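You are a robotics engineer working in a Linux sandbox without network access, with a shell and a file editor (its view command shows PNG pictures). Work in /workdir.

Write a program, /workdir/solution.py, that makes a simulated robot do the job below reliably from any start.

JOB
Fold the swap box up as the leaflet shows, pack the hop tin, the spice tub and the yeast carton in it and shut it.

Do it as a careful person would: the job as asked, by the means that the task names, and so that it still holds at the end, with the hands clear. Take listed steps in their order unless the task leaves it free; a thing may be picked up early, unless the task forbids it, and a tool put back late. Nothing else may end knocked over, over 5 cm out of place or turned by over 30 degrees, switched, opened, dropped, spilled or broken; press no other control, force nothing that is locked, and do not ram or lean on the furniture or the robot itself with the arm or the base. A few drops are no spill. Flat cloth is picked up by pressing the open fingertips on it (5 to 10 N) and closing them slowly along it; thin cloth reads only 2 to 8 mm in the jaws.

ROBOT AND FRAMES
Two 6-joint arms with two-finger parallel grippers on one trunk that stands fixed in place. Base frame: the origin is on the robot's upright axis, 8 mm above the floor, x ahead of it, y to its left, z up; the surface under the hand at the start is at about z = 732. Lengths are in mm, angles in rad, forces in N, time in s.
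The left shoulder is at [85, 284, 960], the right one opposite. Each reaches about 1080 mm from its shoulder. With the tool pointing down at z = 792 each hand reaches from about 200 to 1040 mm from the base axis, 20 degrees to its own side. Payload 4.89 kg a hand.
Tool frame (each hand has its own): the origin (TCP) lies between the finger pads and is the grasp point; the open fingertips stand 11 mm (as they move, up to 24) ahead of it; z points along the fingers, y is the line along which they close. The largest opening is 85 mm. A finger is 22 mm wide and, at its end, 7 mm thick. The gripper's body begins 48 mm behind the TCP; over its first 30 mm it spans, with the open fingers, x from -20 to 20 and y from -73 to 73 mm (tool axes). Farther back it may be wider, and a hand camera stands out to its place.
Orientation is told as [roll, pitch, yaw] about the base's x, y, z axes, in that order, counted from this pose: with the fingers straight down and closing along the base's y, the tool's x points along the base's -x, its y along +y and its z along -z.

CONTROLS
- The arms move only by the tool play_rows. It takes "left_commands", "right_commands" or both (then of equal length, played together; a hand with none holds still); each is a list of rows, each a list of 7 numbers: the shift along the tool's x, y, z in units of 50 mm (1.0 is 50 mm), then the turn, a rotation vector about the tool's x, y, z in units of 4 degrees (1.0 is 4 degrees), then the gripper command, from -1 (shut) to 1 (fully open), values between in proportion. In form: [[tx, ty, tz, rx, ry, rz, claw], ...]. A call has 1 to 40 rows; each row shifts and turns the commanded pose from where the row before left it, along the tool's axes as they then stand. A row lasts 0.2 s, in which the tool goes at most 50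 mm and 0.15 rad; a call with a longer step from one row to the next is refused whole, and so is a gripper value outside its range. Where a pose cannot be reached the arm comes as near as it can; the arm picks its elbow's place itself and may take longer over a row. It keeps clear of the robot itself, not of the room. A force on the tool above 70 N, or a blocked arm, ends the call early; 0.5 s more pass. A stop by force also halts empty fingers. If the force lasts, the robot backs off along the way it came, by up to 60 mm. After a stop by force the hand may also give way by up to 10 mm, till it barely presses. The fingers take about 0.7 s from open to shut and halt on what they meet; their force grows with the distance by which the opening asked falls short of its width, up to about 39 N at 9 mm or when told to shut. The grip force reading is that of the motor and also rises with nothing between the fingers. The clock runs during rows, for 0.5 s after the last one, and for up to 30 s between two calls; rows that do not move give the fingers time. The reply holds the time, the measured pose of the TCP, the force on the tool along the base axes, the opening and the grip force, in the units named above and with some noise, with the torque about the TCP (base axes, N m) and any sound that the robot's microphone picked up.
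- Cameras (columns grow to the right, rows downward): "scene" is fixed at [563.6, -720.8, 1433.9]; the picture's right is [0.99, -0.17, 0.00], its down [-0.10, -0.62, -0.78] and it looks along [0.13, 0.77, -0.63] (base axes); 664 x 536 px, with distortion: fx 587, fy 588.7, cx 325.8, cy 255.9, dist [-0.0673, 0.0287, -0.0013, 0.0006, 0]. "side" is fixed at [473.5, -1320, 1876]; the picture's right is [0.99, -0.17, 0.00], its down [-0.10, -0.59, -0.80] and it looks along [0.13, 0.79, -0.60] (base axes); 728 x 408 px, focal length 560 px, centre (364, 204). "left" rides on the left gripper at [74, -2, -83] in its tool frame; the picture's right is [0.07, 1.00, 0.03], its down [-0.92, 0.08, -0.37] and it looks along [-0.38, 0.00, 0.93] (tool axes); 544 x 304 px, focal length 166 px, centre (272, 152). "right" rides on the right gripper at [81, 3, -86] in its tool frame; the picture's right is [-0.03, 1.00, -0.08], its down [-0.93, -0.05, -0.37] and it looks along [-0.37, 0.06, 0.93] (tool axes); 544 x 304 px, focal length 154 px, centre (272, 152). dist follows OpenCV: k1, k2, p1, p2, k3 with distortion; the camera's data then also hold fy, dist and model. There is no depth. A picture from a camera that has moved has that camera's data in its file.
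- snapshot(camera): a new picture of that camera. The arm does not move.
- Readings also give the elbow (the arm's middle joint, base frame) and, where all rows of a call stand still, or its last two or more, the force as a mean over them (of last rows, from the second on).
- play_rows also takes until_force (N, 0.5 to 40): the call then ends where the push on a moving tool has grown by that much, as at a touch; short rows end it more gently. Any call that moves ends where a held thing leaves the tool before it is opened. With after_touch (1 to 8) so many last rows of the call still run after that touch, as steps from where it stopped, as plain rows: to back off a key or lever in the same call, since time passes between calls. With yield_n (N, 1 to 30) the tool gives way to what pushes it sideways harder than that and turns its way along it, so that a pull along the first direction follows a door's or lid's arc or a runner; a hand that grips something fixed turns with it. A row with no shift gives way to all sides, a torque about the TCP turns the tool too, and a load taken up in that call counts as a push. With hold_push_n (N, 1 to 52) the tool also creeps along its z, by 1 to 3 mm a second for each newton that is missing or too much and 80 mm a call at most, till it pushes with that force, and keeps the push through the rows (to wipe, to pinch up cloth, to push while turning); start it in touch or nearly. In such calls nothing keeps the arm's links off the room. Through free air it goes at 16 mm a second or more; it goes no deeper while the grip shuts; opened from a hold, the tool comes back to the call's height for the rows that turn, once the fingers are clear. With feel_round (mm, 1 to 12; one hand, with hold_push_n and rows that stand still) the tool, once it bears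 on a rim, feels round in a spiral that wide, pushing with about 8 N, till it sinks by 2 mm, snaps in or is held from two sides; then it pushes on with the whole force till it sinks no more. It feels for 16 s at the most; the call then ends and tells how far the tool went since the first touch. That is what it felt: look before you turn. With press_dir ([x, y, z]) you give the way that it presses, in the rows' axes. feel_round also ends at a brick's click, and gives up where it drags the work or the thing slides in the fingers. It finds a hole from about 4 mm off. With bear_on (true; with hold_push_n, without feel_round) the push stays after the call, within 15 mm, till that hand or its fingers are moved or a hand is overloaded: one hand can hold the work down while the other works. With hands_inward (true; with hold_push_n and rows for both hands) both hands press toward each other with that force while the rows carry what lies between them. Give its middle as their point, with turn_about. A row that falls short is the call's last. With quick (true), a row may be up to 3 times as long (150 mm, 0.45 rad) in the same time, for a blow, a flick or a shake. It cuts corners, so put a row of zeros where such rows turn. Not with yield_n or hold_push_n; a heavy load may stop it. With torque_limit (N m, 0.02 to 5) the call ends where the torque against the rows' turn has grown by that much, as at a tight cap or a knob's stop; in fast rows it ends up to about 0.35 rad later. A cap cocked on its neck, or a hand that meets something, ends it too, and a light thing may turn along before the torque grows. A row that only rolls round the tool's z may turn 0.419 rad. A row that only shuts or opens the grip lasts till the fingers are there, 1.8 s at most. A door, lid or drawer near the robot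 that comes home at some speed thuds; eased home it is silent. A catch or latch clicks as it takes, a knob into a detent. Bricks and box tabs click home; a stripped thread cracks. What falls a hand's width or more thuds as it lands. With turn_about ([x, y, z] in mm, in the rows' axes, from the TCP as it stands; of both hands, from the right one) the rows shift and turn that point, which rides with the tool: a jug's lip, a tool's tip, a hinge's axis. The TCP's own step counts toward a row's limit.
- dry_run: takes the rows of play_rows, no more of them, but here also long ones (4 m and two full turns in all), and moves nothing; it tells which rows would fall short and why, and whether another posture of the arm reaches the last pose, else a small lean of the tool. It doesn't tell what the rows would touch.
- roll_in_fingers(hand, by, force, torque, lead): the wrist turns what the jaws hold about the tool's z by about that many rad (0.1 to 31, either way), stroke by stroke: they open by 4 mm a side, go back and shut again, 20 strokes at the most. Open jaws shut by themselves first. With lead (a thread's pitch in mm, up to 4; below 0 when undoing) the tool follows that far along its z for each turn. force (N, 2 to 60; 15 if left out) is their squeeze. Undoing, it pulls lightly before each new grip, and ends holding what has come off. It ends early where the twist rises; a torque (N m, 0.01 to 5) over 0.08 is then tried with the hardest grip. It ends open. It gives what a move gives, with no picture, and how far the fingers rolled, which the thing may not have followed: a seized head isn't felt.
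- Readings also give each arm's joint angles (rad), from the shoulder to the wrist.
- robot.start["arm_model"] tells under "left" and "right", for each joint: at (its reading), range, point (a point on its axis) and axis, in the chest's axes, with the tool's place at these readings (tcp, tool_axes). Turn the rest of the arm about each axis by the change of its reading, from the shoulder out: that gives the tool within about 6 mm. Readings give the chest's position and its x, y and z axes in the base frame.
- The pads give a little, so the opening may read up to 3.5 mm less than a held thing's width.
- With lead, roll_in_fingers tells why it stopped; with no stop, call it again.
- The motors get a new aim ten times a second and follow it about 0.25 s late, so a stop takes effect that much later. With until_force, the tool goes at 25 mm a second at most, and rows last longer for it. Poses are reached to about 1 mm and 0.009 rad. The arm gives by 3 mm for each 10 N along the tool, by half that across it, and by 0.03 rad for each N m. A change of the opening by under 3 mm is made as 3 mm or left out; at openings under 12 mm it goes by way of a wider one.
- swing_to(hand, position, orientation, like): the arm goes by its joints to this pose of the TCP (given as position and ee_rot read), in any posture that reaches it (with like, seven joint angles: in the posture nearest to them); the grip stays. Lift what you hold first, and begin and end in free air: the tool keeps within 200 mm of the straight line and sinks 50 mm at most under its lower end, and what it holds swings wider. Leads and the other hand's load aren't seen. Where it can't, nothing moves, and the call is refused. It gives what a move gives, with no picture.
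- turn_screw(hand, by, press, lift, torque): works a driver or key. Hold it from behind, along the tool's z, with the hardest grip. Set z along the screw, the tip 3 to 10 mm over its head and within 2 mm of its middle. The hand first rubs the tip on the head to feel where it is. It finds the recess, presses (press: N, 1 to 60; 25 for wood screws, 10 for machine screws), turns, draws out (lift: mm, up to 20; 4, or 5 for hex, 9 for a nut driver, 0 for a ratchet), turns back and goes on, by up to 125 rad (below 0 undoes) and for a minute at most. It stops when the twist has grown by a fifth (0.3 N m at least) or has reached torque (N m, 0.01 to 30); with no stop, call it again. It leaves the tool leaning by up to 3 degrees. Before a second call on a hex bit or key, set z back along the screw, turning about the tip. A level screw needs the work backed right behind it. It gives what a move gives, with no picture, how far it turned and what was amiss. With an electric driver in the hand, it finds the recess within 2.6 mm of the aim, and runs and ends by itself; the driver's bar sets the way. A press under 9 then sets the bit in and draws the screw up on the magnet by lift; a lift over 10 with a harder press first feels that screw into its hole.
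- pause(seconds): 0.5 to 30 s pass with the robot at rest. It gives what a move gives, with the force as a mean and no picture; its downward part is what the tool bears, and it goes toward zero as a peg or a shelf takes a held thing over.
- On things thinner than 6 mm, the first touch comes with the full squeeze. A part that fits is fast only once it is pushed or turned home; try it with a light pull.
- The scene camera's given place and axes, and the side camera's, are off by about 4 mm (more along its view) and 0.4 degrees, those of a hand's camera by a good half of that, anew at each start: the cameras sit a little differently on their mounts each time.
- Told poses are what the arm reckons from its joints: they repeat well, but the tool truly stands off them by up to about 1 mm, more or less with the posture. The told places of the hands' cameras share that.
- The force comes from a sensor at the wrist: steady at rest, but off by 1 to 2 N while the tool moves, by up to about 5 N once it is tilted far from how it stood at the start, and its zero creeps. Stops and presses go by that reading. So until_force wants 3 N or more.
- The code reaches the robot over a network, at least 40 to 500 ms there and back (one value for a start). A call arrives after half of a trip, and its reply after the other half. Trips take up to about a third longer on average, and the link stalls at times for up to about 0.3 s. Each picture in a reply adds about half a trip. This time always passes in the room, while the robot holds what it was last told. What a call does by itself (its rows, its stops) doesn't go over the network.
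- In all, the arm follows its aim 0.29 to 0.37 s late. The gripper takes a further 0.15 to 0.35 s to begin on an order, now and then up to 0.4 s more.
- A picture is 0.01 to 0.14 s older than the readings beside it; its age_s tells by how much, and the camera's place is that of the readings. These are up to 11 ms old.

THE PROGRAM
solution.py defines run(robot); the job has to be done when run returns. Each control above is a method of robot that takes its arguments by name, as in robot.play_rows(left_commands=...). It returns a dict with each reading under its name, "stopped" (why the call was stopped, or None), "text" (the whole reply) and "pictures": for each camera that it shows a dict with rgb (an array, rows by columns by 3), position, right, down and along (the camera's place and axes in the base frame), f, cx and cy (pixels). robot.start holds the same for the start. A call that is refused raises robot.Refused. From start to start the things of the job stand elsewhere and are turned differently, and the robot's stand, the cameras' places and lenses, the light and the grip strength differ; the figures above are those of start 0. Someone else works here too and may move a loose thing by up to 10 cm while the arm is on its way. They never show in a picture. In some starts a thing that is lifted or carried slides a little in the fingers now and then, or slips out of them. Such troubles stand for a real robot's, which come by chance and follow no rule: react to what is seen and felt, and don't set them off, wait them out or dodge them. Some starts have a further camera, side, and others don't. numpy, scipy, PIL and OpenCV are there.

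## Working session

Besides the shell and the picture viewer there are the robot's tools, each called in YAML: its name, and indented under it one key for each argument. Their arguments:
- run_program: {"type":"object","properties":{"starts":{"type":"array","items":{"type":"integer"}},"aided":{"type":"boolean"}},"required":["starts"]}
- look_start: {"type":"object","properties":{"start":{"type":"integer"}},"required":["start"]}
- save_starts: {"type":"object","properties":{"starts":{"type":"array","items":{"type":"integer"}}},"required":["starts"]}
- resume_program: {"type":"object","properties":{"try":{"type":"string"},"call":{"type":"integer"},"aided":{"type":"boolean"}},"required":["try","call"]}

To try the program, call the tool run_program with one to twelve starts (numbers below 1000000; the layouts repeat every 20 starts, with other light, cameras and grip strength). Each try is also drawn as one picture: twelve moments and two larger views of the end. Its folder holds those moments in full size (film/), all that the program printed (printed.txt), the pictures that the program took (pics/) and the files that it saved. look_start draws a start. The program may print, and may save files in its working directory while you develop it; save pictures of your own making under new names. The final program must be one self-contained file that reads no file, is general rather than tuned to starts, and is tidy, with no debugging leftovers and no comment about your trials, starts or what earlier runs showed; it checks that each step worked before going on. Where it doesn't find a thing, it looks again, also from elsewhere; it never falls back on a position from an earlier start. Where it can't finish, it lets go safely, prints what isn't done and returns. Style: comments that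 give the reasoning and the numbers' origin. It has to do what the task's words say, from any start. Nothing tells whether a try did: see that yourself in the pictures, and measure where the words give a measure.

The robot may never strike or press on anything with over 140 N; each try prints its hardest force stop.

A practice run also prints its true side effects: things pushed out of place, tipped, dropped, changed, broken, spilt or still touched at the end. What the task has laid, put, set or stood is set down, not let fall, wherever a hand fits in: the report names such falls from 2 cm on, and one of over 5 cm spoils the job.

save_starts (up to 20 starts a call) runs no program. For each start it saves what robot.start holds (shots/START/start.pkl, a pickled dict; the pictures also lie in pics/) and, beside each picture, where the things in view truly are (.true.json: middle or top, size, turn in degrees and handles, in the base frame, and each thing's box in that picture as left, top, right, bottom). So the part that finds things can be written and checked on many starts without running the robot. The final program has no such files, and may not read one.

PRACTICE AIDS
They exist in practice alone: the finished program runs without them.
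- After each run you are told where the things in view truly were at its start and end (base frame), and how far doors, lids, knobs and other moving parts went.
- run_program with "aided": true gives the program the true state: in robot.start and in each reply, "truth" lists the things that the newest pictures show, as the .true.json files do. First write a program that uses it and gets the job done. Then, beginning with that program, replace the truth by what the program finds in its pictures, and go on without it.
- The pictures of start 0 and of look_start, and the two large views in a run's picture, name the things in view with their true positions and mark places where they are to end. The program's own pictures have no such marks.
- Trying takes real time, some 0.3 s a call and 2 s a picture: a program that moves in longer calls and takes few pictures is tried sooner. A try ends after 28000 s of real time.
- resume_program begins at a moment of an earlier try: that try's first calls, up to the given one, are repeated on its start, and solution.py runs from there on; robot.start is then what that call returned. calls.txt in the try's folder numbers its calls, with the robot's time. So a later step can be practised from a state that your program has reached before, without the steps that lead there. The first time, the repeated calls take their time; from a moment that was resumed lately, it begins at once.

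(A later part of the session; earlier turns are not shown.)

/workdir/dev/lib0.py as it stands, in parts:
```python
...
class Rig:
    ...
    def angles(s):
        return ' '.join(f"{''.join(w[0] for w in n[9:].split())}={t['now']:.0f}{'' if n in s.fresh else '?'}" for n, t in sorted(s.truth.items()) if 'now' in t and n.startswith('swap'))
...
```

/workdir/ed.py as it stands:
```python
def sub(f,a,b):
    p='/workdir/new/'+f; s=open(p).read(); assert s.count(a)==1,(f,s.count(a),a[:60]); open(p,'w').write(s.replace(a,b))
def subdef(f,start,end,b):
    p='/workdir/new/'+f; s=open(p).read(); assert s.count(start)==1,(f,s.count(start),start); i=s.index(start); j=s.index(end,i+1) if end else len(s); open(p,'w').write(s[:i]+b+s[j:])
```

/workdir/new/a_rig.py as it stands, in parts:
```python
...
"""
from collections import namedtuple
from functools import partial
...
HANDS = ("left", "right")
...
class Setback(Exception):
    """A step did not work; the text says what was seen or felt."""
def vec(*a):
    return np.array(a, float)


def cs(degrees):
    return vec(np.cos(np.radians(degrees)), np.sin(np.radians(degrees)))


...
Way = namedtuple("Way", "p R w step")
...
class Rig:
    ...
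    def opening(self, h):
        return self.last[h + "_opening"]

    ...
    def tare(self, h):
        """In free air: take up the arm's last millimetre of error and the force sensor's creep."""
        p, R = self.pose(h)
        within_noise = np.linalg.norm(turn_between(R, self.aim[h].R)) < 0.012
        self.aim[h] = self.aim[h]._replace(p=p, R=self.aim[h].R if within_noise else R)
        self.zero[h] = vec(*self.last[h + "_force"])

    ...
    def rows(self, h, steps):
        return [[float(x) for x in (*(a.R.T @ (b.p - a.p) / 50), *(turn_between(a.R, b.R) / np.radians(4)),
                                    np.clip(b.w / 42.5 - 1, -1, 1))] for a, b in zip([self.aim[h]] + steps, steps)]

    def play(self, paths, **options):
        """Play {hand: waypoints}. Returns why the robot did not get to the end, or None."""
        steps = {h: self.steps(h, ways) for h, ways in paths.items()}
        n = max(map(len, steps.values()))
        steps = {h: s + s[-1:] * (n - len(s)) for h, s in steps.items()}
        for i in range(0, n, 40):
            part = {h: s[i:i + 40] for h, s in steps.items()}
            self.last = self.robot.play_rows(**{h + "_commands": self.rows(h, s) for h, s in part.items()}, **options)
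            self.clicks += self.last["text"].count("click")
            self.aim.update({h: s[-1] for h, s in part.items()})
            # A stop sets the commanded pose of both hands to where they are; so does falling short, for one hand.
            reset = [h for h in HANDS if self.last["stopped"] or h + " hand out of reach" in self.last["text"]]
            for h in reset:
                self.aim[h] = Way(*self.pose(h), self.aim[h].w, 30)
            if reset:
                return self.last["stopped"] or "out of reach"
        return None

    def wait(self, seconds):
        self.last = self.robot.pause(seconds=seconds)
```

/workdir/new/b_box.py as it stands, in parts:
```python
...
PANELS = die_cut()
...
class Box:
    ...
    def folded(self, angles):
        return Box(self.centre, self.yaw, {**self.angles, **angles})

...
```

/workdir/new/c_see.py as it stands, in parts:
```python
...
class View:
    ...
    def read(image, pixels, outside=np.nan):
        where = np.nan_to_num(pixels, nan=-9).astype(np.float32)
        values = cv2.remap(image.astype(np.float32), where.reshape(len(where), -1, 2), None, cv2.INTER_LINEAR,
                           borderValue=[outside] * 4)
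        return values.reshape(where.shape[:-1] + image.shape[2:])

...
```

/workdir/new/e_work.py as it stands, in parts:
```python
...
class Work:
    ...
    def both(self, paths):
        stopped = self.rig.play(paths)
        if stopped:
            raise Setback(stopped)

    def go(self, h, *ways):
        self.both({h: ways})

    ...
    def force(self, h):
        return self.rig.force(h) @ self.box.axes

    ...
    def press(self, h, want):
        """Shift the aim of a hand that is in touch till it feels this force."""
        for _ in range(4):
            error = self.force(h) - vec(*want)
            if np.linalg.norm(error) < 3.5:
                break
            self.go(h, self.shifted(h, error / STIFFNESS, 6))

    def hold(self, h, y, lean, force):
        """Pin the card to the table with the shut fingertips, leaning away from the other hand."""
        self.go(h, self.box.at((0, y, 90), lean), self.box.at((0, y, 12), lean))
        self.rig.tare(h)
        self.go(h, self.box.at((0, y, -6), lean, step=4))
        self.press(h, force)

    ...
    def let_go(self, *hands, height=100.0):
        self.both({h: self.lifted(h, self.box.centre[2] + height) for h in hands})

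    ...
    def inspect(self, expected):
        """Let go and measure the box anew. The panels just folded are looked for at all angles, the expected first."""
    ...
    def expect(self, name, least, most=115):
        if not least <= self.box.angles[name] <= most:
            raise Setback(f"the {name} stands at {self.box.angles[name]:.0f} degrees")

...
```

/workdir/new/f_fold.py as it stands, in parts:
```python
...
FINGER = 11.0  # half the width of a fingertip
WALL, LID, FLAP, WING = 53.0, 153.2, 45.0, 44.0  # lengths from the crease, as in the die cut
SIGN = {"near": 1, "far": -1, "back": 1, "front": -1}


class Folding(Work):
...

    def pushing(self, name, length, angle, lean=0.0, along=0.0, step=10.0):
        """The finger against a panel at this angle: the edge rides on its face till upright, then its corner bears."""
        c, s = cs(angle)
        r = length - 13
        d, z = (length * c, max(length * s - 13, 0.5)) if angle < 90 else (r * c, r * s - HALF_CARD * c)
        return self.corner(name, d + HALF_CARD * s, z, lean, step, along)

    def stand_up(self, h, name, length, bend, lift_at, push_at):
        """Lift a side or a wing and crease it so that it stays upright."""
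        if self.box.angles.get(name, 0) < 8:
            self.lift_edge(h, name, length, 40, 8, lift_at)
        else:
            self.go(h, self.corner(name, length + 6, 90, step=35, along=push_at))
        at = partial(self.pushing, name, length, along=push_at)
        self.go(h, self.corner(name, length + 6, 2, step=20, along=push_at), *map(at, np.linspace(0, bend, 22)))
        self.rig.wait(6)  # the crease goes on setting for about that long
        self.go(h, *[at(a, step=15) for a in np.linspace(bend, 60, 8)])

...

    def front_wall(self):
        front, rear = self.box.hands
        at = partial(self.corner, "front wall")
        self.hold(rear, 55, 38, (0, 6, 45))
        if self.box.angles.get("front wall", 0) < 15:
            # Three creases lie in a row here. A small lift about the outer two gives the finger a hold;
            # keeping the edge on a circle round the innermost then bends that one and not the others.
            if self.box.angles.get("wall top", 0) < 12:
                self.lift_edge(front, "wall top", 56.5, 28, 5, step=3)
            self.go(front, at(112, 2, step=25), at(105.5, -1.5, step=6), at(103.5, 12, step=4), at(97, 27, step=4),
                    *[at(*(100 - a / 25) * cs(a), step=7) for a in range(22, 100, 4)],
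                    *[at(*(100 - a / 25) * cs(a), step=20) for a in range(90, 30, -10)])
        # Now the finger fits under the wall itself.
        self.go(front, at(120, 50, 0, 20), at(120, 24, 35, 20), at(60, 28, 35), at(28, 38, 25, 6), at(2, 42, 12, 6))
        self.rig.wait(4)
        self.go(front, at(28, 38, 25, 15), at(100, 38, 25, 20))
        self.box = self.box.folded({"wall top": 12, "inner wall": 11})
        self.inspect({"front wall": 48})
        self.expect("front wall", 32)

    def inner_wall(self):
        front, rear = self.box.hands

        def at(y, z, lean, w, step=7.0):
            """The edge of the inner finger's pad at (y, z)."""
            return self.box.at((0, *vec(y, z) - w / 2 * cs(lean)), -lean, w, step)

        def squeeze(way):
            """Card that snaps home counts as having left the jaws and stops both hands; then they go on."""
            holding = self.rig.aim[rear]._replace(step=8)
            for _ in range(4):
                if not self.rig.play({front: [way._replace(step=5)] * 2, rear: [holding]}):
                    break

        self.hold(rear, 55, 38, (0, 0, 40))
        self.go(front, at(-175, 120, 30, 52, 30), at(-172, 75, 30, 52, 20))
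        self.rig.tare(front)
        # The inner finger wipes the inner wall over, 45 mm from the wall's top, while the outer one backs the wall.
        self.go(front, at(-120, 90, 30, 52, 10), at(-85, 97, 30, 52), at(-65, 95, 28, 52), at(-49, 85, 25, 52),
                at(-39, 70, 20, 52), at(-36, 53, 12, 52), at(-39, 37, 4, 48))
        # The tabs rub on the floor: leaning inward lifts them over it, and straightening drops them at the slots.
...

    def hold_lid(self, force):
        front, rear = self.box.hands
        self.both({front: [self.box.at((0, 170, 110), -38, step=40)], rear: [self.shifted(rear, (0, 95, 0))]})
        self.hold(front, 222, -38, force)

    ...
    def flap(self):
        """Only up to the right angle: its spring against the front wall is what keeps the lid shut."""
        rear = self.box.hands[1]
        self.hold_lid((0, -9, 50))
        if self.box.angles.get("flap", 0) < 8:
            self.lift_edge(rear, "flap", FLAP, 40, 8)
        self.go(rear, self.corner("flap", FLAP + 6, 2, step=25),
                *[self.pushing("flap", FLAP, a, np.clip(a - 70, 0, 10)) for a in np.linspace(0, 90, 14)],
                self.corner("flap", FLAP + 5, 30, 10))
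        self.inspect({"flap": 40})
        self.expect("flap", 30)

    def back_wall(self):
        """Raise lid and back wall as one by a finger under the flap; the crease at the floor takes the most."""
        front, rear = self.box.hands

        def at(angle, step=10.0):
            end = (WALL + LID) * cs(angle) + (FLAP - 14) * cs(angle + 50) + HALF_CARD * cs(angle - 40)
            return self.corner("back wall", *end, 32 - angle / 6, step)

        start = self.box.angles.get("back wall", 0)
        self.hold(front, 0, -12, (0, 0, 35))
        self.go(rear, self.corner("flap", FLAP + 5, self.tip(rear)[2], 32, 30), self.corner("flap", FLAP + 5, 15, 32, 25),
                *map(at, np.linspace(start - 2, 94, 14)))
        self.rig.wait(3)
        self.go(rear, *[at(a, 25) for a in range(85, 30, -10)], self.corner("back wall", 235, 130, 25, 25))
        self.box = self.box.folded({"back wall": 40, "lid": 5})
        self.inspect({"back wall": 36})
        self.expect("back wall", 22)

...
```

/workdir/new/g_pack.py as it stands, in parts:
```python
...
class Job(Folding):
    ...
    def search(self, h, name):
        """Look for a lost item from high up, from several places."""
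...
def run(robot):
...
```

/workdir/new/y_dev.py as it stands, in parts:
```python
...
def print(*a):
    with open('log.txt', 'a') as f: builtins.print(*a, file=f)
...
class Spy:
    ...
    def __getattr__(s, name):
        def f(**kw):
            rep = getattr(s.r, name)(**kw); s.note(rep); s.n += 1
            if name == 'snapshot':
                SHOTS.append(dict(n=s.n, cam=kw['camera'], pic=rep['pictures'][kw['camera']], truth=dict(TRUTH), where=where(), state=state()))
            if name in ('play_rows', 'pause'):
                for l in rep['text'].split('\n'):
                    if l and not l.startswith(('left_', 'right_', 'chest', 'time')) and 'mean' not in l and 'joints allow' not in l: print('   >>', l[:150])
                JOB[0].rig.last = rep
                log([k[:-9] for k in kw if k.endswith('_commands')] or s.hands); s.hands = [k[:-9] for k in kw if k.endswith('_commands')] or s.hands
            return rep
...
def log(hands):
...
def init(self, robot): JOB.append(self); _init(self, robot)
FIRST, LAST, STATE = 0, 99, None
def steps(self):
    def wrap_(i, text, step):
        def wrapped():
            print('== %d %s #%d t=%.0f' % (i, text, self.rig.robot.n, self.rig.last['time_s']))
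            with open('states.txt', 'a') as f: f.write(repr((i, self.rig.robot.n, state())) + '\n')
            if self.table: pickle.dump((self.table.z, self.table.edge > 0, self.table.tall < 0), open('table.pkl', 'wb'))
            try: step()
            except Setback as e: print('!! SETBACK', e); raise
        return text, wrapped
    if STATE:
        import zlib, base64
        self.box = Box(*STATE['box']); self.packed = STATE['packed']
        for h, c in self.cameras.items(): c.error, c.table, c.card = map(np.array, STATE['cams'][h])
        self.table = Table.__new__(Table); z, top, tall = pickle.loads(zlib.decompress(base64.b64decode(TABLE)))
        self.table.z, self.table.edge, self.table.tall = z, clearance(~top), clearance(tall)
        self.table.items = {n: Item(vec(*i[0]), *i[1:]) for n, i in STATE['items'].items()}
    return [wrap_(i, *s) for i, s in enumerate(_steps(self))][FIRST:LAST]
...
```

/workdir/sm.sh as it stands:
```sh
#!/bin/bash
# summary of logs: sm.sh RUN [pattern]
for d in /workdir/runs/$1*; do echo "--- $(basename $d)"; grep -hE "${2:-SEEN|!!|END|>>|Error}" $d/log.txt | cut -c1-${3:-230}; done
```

```bash
cd /workdir && sed -i "s/and 'joints allow' not in l:/and 'joints allow' not in l and 'as much as was asked' not in l:/" new/y_dev.py && cat > st.sh <<'EOF'
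#!/bin/bash
# st.sh RUN STEP-regex
for d in /workdir/runs/$1*; do echo "--- $(basename $d)"; awk -v s="^($2)\$" '/^== /{on=($2 ~ s)} on' $d/log.txt | sed -E 's/ +/ /g; s/\[ /[/g; s/ \]/]/g; s/[a-z_]+\///g; s/; the commanded.*//' | cut -c1-170; done
EOF
chmod +x st.sh; ./st.sh 043_start42 '6|7' | head -75; ./st.sh 043_start43 '6|7'
```

```text
--- 043_start42
== 6 fold up the front wall #148 t=326
#149 330s hold K [0.3 54.9 11.9] [-1. 0.1 -0.1]
#150 332s hold K [0. 54.8 3.7] [6.4 -0.4 22.7]
#151 333s press K [-0.1 54.8 3.8] [5.9 6.2 40.1]
#152 334s press K [-0.2 54.6 3.8] [0.4 3.9 43.5]
#153 336s lift_edge F [1.2 -209.2 3.9] [-0.3 -0.2 1.2]
#154 341s lift_edge F [-0.9 -196.8 25.2] [0.3 -13.9 2.3] iw=14 wt=14
#155 344s lift_edge F [-1.3 -208.9 1.5] [-0. 0.1 -0.3] iw=0 wt=0
#156 352s front_wall F [-0.5 -168.4 62.7] [-0.3 -0. -0.3] BOX [-2.2 -0.1 0.7 0.5]
#157 358s front_wall F [-0.7 -95.9 39.9] [-0.9 -0.4 -0.3] BOX [-2.2 -0.1 0.7 0.5]
#158 363s front_wall F [-0.8 -95.9 39.9] [-1. -0.4 -0.3] BOX [-2.2 -0.1 0.7 0.5]
#159 365s front_wall F [-0.6 -193. 33.9] [-1.1 -0. 0.6] BOX [-2.2 -0.1 0.7 0.5]
#160 370s look_down F [-1. -111. 129.7] [-0.2 -0.8 -0.7] K [-0.8 249.7 131.] [0.6 0.5 -0.2] BOX [-2.2 -0.1 0.7 0.5]
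 SEEN 385 [-0.6 0.1 0.7 0.3] fw 2/1
!! SETBACK the front wall stands at 2 degrees
fold up the front wall: the front wall stands at 2 degrees
#163 372s back_off K [0.3 249.7 130.9] [0. -0.3 -0.2] F [0.9 -110.9 129.7] [-0.1 0.4 -0.2]
== 6 fold up the front wall #163 t=372
#164 376s hold K [0.7 55.5 11.2] [-0.7 -0.6 0.]
#165 377s hold K [0.5 55.6 3.5] [4.8 1.7 21.9]
#166 378s press K [0.4 55.5 3.6] [6.3 6.8 41.7]
#167 379s press K [0.3 55.4 3.6] [2.9 6.6 43.2]
#168 382s lift_edge F [0.4 -209.4 5.3] [-0. 0.6 0.7]
#169 387s lift_edge F [-0.6 -197.2 24.5] [1.2 -17.1 3.6] iw=15 wt=14
#170 388s lift_edge F [-0.8 -208.3 1.6] [0.1 -0.2 -0.2] iw=1 wt=0
#171 397s front_wall F [-0.6 -168.4 62.7] [0.2 0.3 -0.5] fs=86 fw=35 iw=23 wt=2
#172 403s front_wall F [-0.9 -96.2 39.5] [-0.3 -3.2 -0.3] ffe=89 fs=84 fw=87 iw=22 nfe=89
#173 408s front_wall F [-0.9 -96. 39.5] [0.2 -2.8 -0.1]
#174 410s front_wall F [-0.5 -192.3 33.5] [-0.7 0.7 0.2] ffe=83 fw=47 nfe=86
#175 415s look_down F [-0.9 -110.8 129.6] [0.2 -0.1 -0.7] K [-0.4 249.9 129.8] [1.2 0.8 0.6]
 SEEN 399 [0.1 -0.4 0.7 0.4] wt 8/1 iw 7/22 fw 51/47
== 7 roll the inner wall over #177 t=415
#178 419s hold K [0.7 54.8 11.5] [-0.9 -0.5 -0.5]
#179 421s hold K [0.6 54.8 3.5] [5.2 -0.5 20.2]
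#180 422s press K [0.6 54.9 3.6] [5.5 0.6 37.5]
#181 423s press K [0.4 54.9 3.6] [0.1 -1.9 38.4]
#182 426s inner_wall F [0.1 -194.5 62.7] [-1.4 0.3 2.] w52.9/0
#183 433s inner_wall F [-0.1 -63.6 35.9] [1.2 -0.2 1.1] w48.2/1 ffe=91 fw=90 iw=105 nfe=90 wt=14
#184 434s squeeze F [-0.5 -66.7 28.5] [1.6 1.5 5.7] w42.8/2 K [0.5 55.1 3.6] [-0.5 -1.9 38.1] iw=116 wt=18
#185 435s squeeze F [-0.5 -70.1 23.7] [3.8 2.9 6.7] w37.1/3 K [0.5 54.9 3.6] [-0.8 -2. 38.3] ffe=90 wt=28
#186 436s squeeze F [-0.6 -73. 19.9] [1.5 3.4 4.3] w33.8/10 K [0.5 54.9 3.6] [-0.5 -2. 38.7] fs=86 iw=118 wt=36
#187 438s squeeze F [-0.7 -81.1 18.8] [2.7 -10.1 5.6] w17.6/26 K [0.5 55.1 3.6] [-0.3 -0.7 38.5] iw=124 wt=54
#188 440s squeeze F [-0.6 -80.1 18.9] [1.9 -10.6 5.3] w13.7/38 K [0.4 55.5 3.8] [-0.2 -0.1 38.5] fs=88 iw=122 wt=58
#189 442s squeeze F [-0.7 -78.8 18.6] [2.2 -2.9 4.2] w10.1/39 K [0.3 55.5 3.7] [0.4 2.4 38.5]
#190 443s squeeze F [-0.8 -78.3 18.4] [0.1 -0.3 1.6] w9.4/36 K [0.3 55.5 3.7] [0.4 2.5 38.7]
#191 444s squeeze F [-0.6 -78. 18.2] [0.2 5.6 1.1] w9.4/38 K [0.3 55.5 3.8] [0.6 1.9 38.6]
#192 446s inner_wall F [0.7 -78.5 89.7] [1.5 -0.2 -2.] w29.9/0 ffe=86 fw=52 iw=71 nfe=86 wt=32
#193 448s let_go K [1.1 56.5 99.8] [0. -0.1 0.1]
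#194 450s inner_wall F [-0.6 -75.7 61.5] [1.7 -0.3 -1.1] iw=80 wt=34
#195 452s inner_wall F [-0.9 -74.1 54.6] [3.1 0.9 20.8] ffe=88 fs=90 iw=87 nfe=88 ns=90
#196 453s press F [-0.9 -74.1 54.5] [5.3 0.2 27.9]
#197 457s look_down F [0.1 -110.4 129.3] [-0. 0.4 -1.2] K [-0.3 250.4 130.3] [0.7 0.6 0.1] fs=89 iw=71 wt=32
 SEEN 306 [-1.1 -0.2 0.7 0.6] wt 92/32 iw 88/71 fw 54/52
!! SETBACK the tabs did not click into their slots
roll the inner wall over: the tabs did not click into their slots
#200 459s back_off K [-0.3 249.4 130.2] [-0.2 -0.1 0.2] F [-1.6 -111.2 129.4] [-0.1 -0.2 -0.1]
== 7 roll the inner wall over #200 t=459
#201 463s hold K [1.4 55.1 11.7] [-1.2 -0.6 0.4]
#202 465s hold K [-0. 55.1 3.6] [5.1 1.5 22.]
#203 466s press K [-0.2 55.1 3.7] [6.4 0.1 37.6]
#204 467s press K [-0.1 55.1 3.7] [0.7 -2. 38.4]
#205 470s inner_wall F [0.1 -194.3 63.3] [-1.9 -0. 2.2] w52.9/0
#206 477s inner_wall F [0.2 -63.8 37.3] [0.6 -0.9 2.8] w51.5/2 ffe=108 fs=92 fw=71 iw=78 wt=41
#207 478s squeeze F [0.2 -67. 28.4] [2.5 2. 5.1] w45.7/4 K [-0.2 55.3 3.7] [0.5 -2.2 38.3] ffe=101 fw=69 iw=82 wt=38
#208 480s squeeze F [-0.1 -68.1 24.3] [3.9 8.4 6.7] w41.8/7 K [-0.2 55.3 3.7] [0.1 -2.5 38.1] ffe=90 iw=86 wt=34
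#209 482s squeeze F [-0.2 -67.7 23.8] [3.9 17.6 12.1] w36.7/11 K [-0.2 55.1 3.8] [-0.4 -3.3 37.8] iw=91 wt=30
#210 484s squeeze F [-0.1 -68.5 24.] [1.8 23.8 11.9] w35.6/14 K [-0.2 54.6 3.8] [-0.8 -4.1 37.7]
#211 485s squeeze F [-0.1 -68.8 24.1] [2.6 23.9 12.4] w35.3/14 K [-0.1 54.4 3.7] [-0.7 -4.3 37.9] fw=65
#212 486s squeeze F [-0.1 -71.1 24.9] [4.5 17.6 14.6] w35.3/12 K [-0.1 54.3 3.7] [-0.9 -4.7 37.5] ffe=89 fw=60
#213 488s squeeze F [-0.6 -72.7 25.4] [3.3 15. 15.2] w34.9/18 K [-0.1 54.3 3.7] [-1. -4.6 37.7] fw=56
#214 489s squeeze F [-0.3 -74.5 25.3] [5.1 11.3 15.8] w34.9/18 K [-0.1 54.2 3.7] [-1.2 -5. 37.4] fw=52
 >> stopped in row 7 (right hand): the held thing left the tool
#215 491s inner_wall F [0.9 -78.9 82.8] [2. -0.4 -1.6] w31.0/0 ffe=86 fs=89 fw=49 iw=71 wt=32
!! SETBACK stopped in row 7 (right hand): the held thing left the tool
--- 043_start43
== 6 fold up the front wall #106 t=262
#107 267s hold K [1.2 55.2 12.8] [-0.3 -0.4 0.7]
#108 268s hold K [0.6 54.7 3.9] [6.3 1.7 24.7]
#109 270s press K [0.5 54.7 3.9] [6.2 4.3 42.9]
#110 270s press K [0.5 54.7 4.] [1. 4.8 44.2]
#111 273s lift_edge F [0.8 -209.2 4.7] [0.1 0.2 0.5]
#112 278s lift_edge F [-0.3 -196.7 25.1] [-0. -15.8 3.] iw=14 wt=14
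#113 280s lift_edge F [0.4 -208.5 1.2] [0.2 -0. 0.1] iw=0 wt=0
#114 288s front_wall F [-0.1 -168.7 63.3] [0.1 0.4 -0.3] iw=10
#115 294s front_wall F [-0.3 -94.9 40.3] [-0.2 -0.7 -0.5]
#116 299s front_wall F [-0.2 -94.9 40.2] [-0.1 -0.6 -0.3]
#117 301s front_wall F [-0.2 -192.4 33.7] [0.1 0.1 -0.4]
#118 306s look_down F [-0.7 -111.3 129.2] [-0.1 -0.6 -1.2] K [-0.5 249.8 129.7] [0.1 -0.1 -0.4]
 SEEN 444 [0.1 0.7 0.6 0.4] wt 3/-1 iw 2/10 fw 3/0
!! SETBACK the front wall stands at 3 degrees
fold up the front wall: the front wall stands at 3 degrees
#121 308s back_off F [1.2 -111. 129.2] [0.1 -0.1 0.4] K [0.6 250. 129.7] [0.1 -0.1 -0.3]
== 6 fold up the front wall #121 t=308
#122 312s hold K [0.6 54.8 12.5] [-0.1 0.2 0.5]
#123 314s hold K [0.5 54.9 3.8] [5.4 1.4 23.8]
#124 315s press K [0.3 54.9 3.7] [5.8 4.3 42.8]
#125 316s press K [0.3 54.8 3.8] [0.1 5. 43.6]
#126 318s lift_edge F [0.9 -209.1 4.6] [-0.1 0.5 1.]
#127 324s lift_edge F [-0.6 -193.2 24.2] [-0.7 -6.4 1.] iw=26 wt=10
#128 325s lift_edge F [-0.4 -208.6 2.4] [-0.1 -0.3 -0.2] iw=13 wt=2
#129 334s front_wall F [-0.5 -168.4 63.5] [0.4 0.1 0.] fs=86 fw=40
#130 340s front_wall F [-0.5 -96.1 40.2] [-1. -3.5 -0.9] ffe=89 fw=86 nfe=89
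#131 345s front_wall F [-0.3 -95.5 40.7] [-0.5 -3.2 -1.]
#132 347s front_wall F [-0.5 -192.6 34.4] [0.3 -0.1 0.2] ffe=83 fw=48 nfe=86
#133 352s look_down F [-1. -111.5 129.8] [0.1 -0.3 -0.5] K [-1.3 250.5 129.5] [-0. -0.5 -0.5]
 SEEN 441 [1.1 0.6 0.6 0.5] wt 6/2 iw 6/13 fw 49/48
== 7 roll the inner wall over #135 t=352
#136 356s hold K [1.2 54.2 12.1] [0.2 0.9 0.4]
#137 358s hold K [0.5 55. 3.9] [4.9 0.7 21.3]
#138 359s press K [0.4 55. 4.] [5.2 -0. 39.8]
#139 360s press K [0.4 55. 4.] [0.9 -1.1 39.2]
#140 364s inner_wall F [1.1 -193.9 62.6] [0.4 0.1 1.1] w52.5/0
#141 370s inner_wall F [-0.5 -63.2 36.3] [-1. 0.5 3.2] w48.0/2 ffe=94 fs=88 fw=90 iw=38 nfe=90 ns=89 wt=78
#142 371s squeeze F [-0.9 -67.1 25.9] [-0.2 0.9 2.1] w42.2/1 K [0.3 55.1 4.] [0.2 -1.3 39.2] ffe=90 fs=90 fw=88 wt=96
#143 373s squeeze F [-1. -71. 21.4] [0.2 2.1 2.6] w37.8/1 K [0.3 55.1 4.] [0.8 -1.2 39.2] iw=50
#144 374s squeeze F [-0.8 -74.8 18.1] [0.3 0.7 3.2] w32.6/2 K [0.3 55.1 4.] [0.4 -1.6 39.2] iw=60
#145 375s squeeze F [-1.2 -79.2 19.2] [1.6 -6.5 9.1] w19.5/23 K [0.3 55.1 4.1] [0.3 -0.5 39.2] fw=91 iw=104 wt=70
#146 376s squeeze F [-1. -80. 18.7] [1.4 -9.6 9.3] w14.1/24 K [0.2 55.3 4.1] [0.1 -0.2 38.9] iw=109 wt=71
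#147 378s squeeze F [-1.1 -78.6 18.1] [1.7 -2.1 2.7] w10.9/29 K [0.1 55.4 4.] [0.6 0.4 38.8]
#148 379s squeeze F [-1.2 -78.1 18.] [-2.2 -0.1 3.] w9.3/26 K [0.1 55.4 4.] [0.4 -0.3 39.3]
#149 380s squeeze F [-1.2 -78. 18.] [0.5 4.9 4.3] w9.9/26 K [0.1 55.4 4.] [0.5 -0.5 39.3]
#150 383s inner_wall F [-0.9 -79. 90.2] [-0.4 0.3 -1.4] w29.4/0 iw=104 wt=75
#151 385s let_go K [0.3 55.9 100.3] [0.4 -0.2 -0.4]
#152 387s inner_wall F [-1.5 -75.8 60.8] [-0.4 0. -0.2]
 >> heard: click, click
#153 388s inner_wall F [-0.8 -74.9 54.8] [2.9 0.2 18.9] iw=94 wt=86
#154 389s press F [-0.6 -74.3 54.] [4.5 0.7 24.8] iw=86 wt=93
#155 390s press F [-0.7 -74.3 53.9] [3. 0.7 26.6]
#156 395s look_down F [0.2 -109.8 130.6] [-0.1 0.4 -0.9] K [-0.8 249.7 130.2] [-0.6 -0.4 -0.7]
 SEEN 375 [-0.4 0.5 0.6 0.4] fw 86/90
```

```bash
cd /workdir && ls src; grep -n "def front_wall" -A42 src/*.py | cut -d- -f3- | cut -c1-190 | tail -60; grep -n "def lift_edge\|def edge_lift\|def pry" -A22 src/*.py | cut -d- -f3- | cut -c1-190 | tail -50
```

```text
a_rig.py
d_fold.py
e_1.py
e_2.py
e_3.py
e_4.py
y_dev.py
z_aided.py
src/d_fold.py:64:    def lift_edge(self, h, hinge, out, length, top, preload=8.0):
        at = lambda d, z, step: self.corner(hinge, out, d, z, step=step)
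        self.go(h, [at(length + 6, 90, 30), at(length + 6, 4, 30)])
        self.rig.tare(h)
        r = length - preload
        self.go(h, [at(length + 2, -1.5, 4), at(length - 1, -3, 4), at(r, -3, 4)]
                + [at(r * cs(a)[0], (r + 2) * cs(a)[1] - 1.5, 6) for a in np.linspace(0, top, 9)])
        log(self, 'lift', h)
        held = self.force(h)[:2] @ vec(*out) > 3
        self.go(h, [at(length + 6, length * cs(top)[1] - 10, 10), at(length + 6, 2, 15)])
        return held

    def overbend(self, h, hinge, out, length, to):
        r = length - 13

        def at(a):
            c, s = cs(a)
            lean = np.clip(a - 20, 0, 33) * abs(out[1])
            if a < 90:
                return self.corner(hinge, out, length * c + 1.5 * s, max(length * s - 13, 0.5), lean)
            return self.corner(hinge, out, r * c + 1.5 * s, r * s - 1.5 * c, lean)

        self.go(h, [self.corner(hinge, out, length + 6, 2)] + [at(a) for a in np.linspace(0, to, 22)])
```

```bash
cd /workdir && cat src/e_1.py | cut -c1-200; ./st.sh 043_start43 '15'
```

```text
def front2(self):
    F, K = self.F, self.K
    at = lambda d, z, step: self.corner((0, -134.5), (0, -1), d, z, step=step)
    L = 56.5
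    self.go(F, [at(L + 6, 90, 30), at(L + 6, 4, 30)]); self.rig.tare(F); self.see(F)
    for pre in (5, 4, 6):
        r = L - pre
        self.go(F, [at(L + 2, -1.5, 4), at(L - 1, -3, 4), at(r, -3, 4)]); log(self, 'in', F)
        self.go(F, [at(r * cs(a)[0], (r + 3) * cs(a)[1] - 2, 3) for a in np.linspace(0, 28, 10)]); log(self, 'lift', F)
        held = self.force(F)[1] < -3
        self.go(F, [at(L + 6, 14, 10), at(L + 6, 2, 15)]); log(self, 'off', F)
        if held: break
    at = lambda d, z, lean=0, step=6: self.corner((0, -81.5), (0, -1), d, z, lean, step)
    arc = lambda a, step: at(*((100 - a / 25) * cs(a)), step=step)
    self.go(F, [at(112, -1.5), at(105.5, -1.5), at(103.5, 12, 0, 4), at(97, 27, 0, 4)]); log(self, 'p2', F)
    self.go(F, [arc(a, 7) for a in range(22, 50, 4)]); log(self, 'arc', F)
    self.go(F, [arc(a, 7) for a in range(50, 100, 4)]); log(self, 'arc', F)
    self.go(F, [arc(a, 20) for a in range(90, 30, -10)] + [at(120, 50, 0, 20), at(120, 24, 35, 20)]); log(self, 'off', F)
    self.go(F, [at(60, 28, 35, 10)]); log(self, 'push', F)
    self.go(F, [at(28, 38, 25), at(2, 42, 12)])
    self.rig.wait(4)
    log(self, 'up', F)
    self.go(F, [at(28, 38, 25, 15), at(90, 38, 25, 20)]); log(self, 'rest', F)
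Job.front2 = front2
--- 043_start43
== 15 shut the lid #269 t=648
#270 652s look_down F [-0.8 -109.6 212.5] [0. 0.3 -1.] K [0.5 249.8 212.5] [0.4 -0.3 0.3]
 SEEN 415 [0.2 -0.7 0.6 0.5] fw 84/90 bw 35/34
#273 656s lid F [0.7 -71. 68.6] [-0.3 -1. 1.]
#274 657s lid F [0.5 -71.1 62.8] [6. 1.9 19.4]
#275 658s press F [0.4 -71. 62.7] [1.3 1.1 24.3]
#276 667s lid K [0.4 54.5 163.5] [0.6 1.1 1.4] l=18
#277 670s lid K [-0.1 34.9 103.2] [0.3 1.5 2.7] bw=90 l=44 nbe=90
#278 676s lid K [0.3 55.8 67.2] [-0.3 1.7 1.8] w70.4/0 fbe=90 l=57
#279 679s lid F [-0.4 -123.1 91.8] [0.4 0.7 -0.7]
#280 680s lid K [-0.7 53.9 64.2] [-0.1 1.7 1.7] w70.4/0 l=62
#281 684s lid F [1. -80.4 58.] [-0.9 -3. 0.] bw=88 f=98 l=64
#282 688s lid K [-0.7 50. 55.6] [0.4 2.4 6.3] w71.7/4 l=84
 >> stopped in row 4 (right hand): the held thing left the tool
#283 689s lid F [0.4 -93.8 60.3] [-0.1 0.5 0.2] f=92 l=86
!! SETBACK stopped in row 4 (right hand): the held thing left the tool
shut the lid: stopped in row 4 (right hand): the held thing left the tool
#284 690s back_off F [0.7 -93.9 110.1] [-0.2 0.2 -0.4] K [-0.5 49.6 109.8] [0. 0.1 -0.6] w69.4/0
== 15 shut the lid #284 t=690
#285 695s look_down F [0.1 -110.2 211.6] [-0.3 0.7 -0.2] K [-0.5 249.7 211.8] [-0.3 -0.1 -0.5]
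 SEEN 279 [0.4 -0.2 0.6 0.4] nbe 85/90 fbe 84/89 fw 84/90 f 40/91 bw 84/87 l 0/87
#288 698s lid F [0.4 -71. 69.] [-0. -1.7 1.]
#289 700s lid F [0.4 -71.4 62.7] [4.1 0.4 18.8] l=88
#290 701s press F [0.3 -71.4 62.6] [1. 1.6 24.5]
#291 707s lid K [0.6 35.2 102.5] [0.8 0.6 1.2]
#292 713s lid K [1. 56.2 65.4] [0.1 1.1 0.2] w70.4/0 f=90
#293 717s lid F [-0.2 -123. 90.9] [0.3 1.2 -0.8]
#294 718s lid K [0.2 54.6 63.2] [0.5 0.6 0.2] w70.4/0
#295 722s lid F [-0. -81. 59.5] [-0.5 -3. 0.2]
#296 725s lid K [0.2 50.5 52.1] [0.7 3.4 -0.1] w71.0/2
#297 727s lid F [0.4 -105.6 61.7] [-0. 0.8 -0.2]
#298 728s lid K [0.9 48.7 48.5] [0.8 1.5 3.1] w70.7/1 f=85 l=95
#299 730s lid K [0.2 54.2 49.6] [0.5 0.6 0.3] w70.4/0
#300 734s look_down F [0.4 -109.7 129.4] [0.1 -0.3 -0.4] K [0.6 251.1 130.2] [0.3 -0.6 0.3]
 SEEN 186 [0.8 -0.3 0.6 0.6] nbe 85/90 fbe 84/90 fw 84/90 l 92/95
The box is folded, packed and shut.
END t=734 real=1084 bw=88 fbe=90 ffe=90 fs=90 fwg=94 f=85 fw=90 iw=85 l=95 nbe=90 nfe=90 ns=90 nwg=96 wt=94 hop [-38. -10. 12.] t0 spi [40. -12. 12.] t0 yea [1. 45. 12.] 
```

```bash
cd /workdir
cat > rs.py <<'EOF'
# usage: rs.py STEP LAST RUN... -> dev build that resumes at that step; prints the call numbers
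import sys,glob,zlib,base64,subprocess,re,numpy as np
k=int(sys.argv[1]); S={}
for r in sys.argv[3:]:
    d=glob.glob('/workdir/runs/%s*'%r)[0]
    i,n,st=[x for x in map(eval,open(d+'/states.txt')) if x[0]==k][0]
    t=float(re.search(r'== %d .* t=(\d+)'%k,open(d+'/log.txt').read())[1])
    S[t]=st,base64.b64encode(zlib.compress(open(d+'/table.pkl','rb').read(),9)).decode()
    print(d,'call',n,'t',t)
subprocess.run(['./mk.sh','FIRST=%d; LAST=%s; STATES=%r'%(k,sys.argv[2],S)])
EOF
cat > /tmp/e.py <<'EOF'
exec(open('/workdir/ed.py').read())
sub('y_dev.py','FIRST, LAST, STATE = 0, 99, None','FIRST, LAST, STATES = 0, 99, None')
sub('y_dev.py','''    if STATE:
''','''    if STATES:
        STATE, TABLE = STATES[min(STATES, key=lambda t: abs(t - self.rig.last['time_s']))]
''')
sub('a_rig.py','from collections','import re\nfrom collections')
subdef('a_rig.py','    def play','    def wait','''    def play(self, paths, snaps=0, **options):
        """Play {hand: waypoints}. Returns why the robot did not get to the end, or None.

        Card that snaps away between the jaws counts as a held thing that left them, and stops both hands.
        The move goes on after up to `snaps` such stops.
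        """
        before = dict(self.aim)
        steps = {h: self.steps(h, ways) for h, ways in paths.items()}
        n = max(map(len, steps.values()))
        steps = {h: s + s[-1:] * (n - len(s)) for h, s in steps.items()}
        for i in range(0, n, 40):
            part = {h: s[i:i + 40] for h, s in steps.items()}
            self.last = self.robot.play_rows(**{h + "_commands": self.rows(h, s) for h, s in part.items()}, **options)
            stopped, text = self.last["stopped"], self.last["text"]
            self.clicks += text.count("click")
            self.aim.update({h: s[-1] for h, s in part.items()})
            # A stop sets the commanded pose of both hands to where they are; so does falling short, for one hand.
            reset = [h for h in HANDS if stopped or h + " hand out of reach" in text]
            self.aim.update({h: Way(*self.pose(h), self.aim[h].w, 30) for h in reset})
            snap = re.search(r"row (\\d+).*left the tool", stopped or "")
            if snap and snaps:
                rest = {h: s[min(i + int(snap[1]), n) - 1:] for h, s in steps.items()}
                return self.play({h: rest.get(h, [before[h]._replace(step=8)]) for h in HANDS}, snaps - 1)
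            if reset:
                return stopped or "out of reach"
        return None

''')
sub('e_work.py','''        stopped = self.rig.play(paths)
''','''        stopped = self.rig.play(paths, snaps=4)
''')
subdef('f_fold.py','    def lift_edge','    def pushing','''    def press_on_edge(self, h, name, length, preload, along=0.0):
        """Set the fingertips on the table and aim them some way past a flat panel's edge: 3 N a millimetre."""
        at = partial(self.corner, name, along=along)
        self.go(h, at(length + 7, 90, step=35), at(length + 7, 4, step=25))
        self.rig.tare(h)
        return [at(length + 2, -1.5, step=4), at(length - 1, -3, step=4), at(length - preload, -3, step=4)]

    def lift_edge(self, h, name, length, along=0.0):
        """Raise a flat panel by friction on its edge; of 40 degrees it keeps enough for a fingertip to get under it."""
        at, r = partial(self.corner, name, along=along), length - 8
        self.go(h, *self.press_on_edge(h, name, length, 8, along),
                *[at(r * c, (r + 2.5) * s - 1.7, step=6) for c, s in map(cs, range(0, 41, 5))])
        held = self.force(h)[:2] @ PANELS[name].out > 3
        self.go(h, at(length + 6, length * cs(40)[1] - 11), at(length + 6, 2, step=15))
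        if not held:
            raise Setback(f"the finger slipped off the {name}")

''')
sub('f_fold.py','length, 40, 8, lift_at)','length, lift_at)')
sub('f_fold.py','FLAP, 40, 8)','FLAP)')
subdef('f_fold.py','    def front_wall','    def hold_lid','''    def front_wall(self):
        """Three creases lie in a row here, and the first of them to give way takes nearly all the bend."""
        front, rear = self.box.hands
        at = partial(self.corner, "front wall")
        self.hold(rear, 25, 38, (0, 6, 45))
        if self.box.angles.get("front wall", 0) < 15:
            # The finger rocks back on its heel like a crowbar. The edge then rides up on its face and is
            # pushed upward rather than inward, which loads the crease at the floor the most.
            self.go(front, *self.press_on_edge(front, "front wall", FRONT, 5), at(104, 5, 5, 2), at(103.5, 12, 22, 2))
            self.go(front, at(102, 20, 40, 3))
            self.go(front, at(99, 28, 50, 3))
            self.go(front, at(88, 38, 50, 4))
        else:
            self.go(front, at(125, 90, 0, 30), at(125, 24, 50, 20), at(92, 24, 50))
        self.go(front, *[at(*95 * cs(a), 68 - 0.75 * a) for a in range(30, 91, 6)])
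        # Pushed close to it, the crease at the wall's top goes before the inner wall's. Its spring will draw the tabs down.
        self.go(front, at(8, WALL + 20), *[at(*(0, WALL) + 20 * cs(a), step=5) for a in range(90, 161, 10)])
        self.rig.wait(4)
        self.go(front, at(-10, WALL + 20), at(30, 62, step=15), at(100, 62, step=20))
        self.box = self.box.folded({"front wall": 48, "inner wall": 3})
        self.inspect({"wall top": 32, "front wall": 48})
        self.expect("front wall", 32)

    def inner_wall(self):
        front, rear = self.box.hands

        def at(y, z, lean, w, step=7.0):
            """The edge of the inner finger's pad at (y, z)."""
            return self.box.at((0, *vec(y, z) - w / 2 * cs(lean)), -lean, w, step)

        self.hold(rear, 55, 38, (0, 0, 40))
        self.go(front, at(-175, 120, 30, 52, 30), at(-165, 80, 50, 58, 20))
        self.rig.tare(front)
        # The inner finger wipes the inner wall over, 45 mm from the wall's top, while the outer one backs the wall.
        self.go(front, at(-80, 82, 50, 58, 10), at(-49, 82, 40, 54),
                at(-39, 70, 26, 52), at(-36, 53, 12, 52), at(-39, 37, 4, 48))
        # The tabs rub on the floor: leaning inward lifts them over it, and straightening drops them at the slots.
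        for pose in ((-46, 24, -4, 42), (-53, 17, -9, 37), (-59, 14, -12, 32)):
            self.go(front, *[at(*pose, 5)] * 2)
        for pose in ((-64, 14, -12, 27), (-66, 15, -8, 22), (-69, 16, -4, 17), (-72, 17, 0, 11), (-72, 17, 3, 11)):
            self.go(front, *[at(*pose, 5)._replace(w=0)] * 2)
        doubled = self.rig.opening(front) < 12  # the finished wall is 10 mm thick
        if doubled:
            self.go(front, self.box.at((0, -78, 3), step=3))
        self.go(front, *[self.box.at((0, -78, 16), w=30)] * 4, self.box.at((0, -78, 90), w=30))
        self.let_go(rear)
        if doubled:
            self.go(front, *[self.box.at((0, -75, 90))] * 4, self.box.at((0, -75, 62)))
            self.rig.tare(front)
            self.go(front, self.box.at((0, -75, 46), step=3))
            self.press(front, (*self.force(front)[:2], 28))  # the tabs click home at about 8 N
        if self.rig.clicks:
            self.box = self.box.folded({"wall top": 93, "inner wall": 86})
        self.inspect({"front wall": 92})
        if not self.rig.clicks:
            raise Setback("the tabs did not click into their slots")
        self.expect("front wall", 75)  # a loose wall springs back to about 50

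''')
sub('f_fold.py','''WALL, LID, FLAP, WING = 53.0, 153.2, 45.0, 44.0  # lengths from the crease, as in the die cut
''','''WALL, LID, FLAP, WING = 53.0, 153.2, 45.0, 44.0  # lengths from the crease, as in the die cut
FRONT = 109.5  # front wall, wall top and inner wall together
''')
sub('g_pack.py','self.inspect({"back wall": 36})','self.inspect({"back wall": 36, "lid": 4})')
EOF
python3 /tmp/e.py && python3 rs.py 6 8 043_start42 043_start43
```

```text
/workdir/runs/043_start42 call 148 t 326.0
/workdir/runs/043_start43 call 106 t 262.0
```

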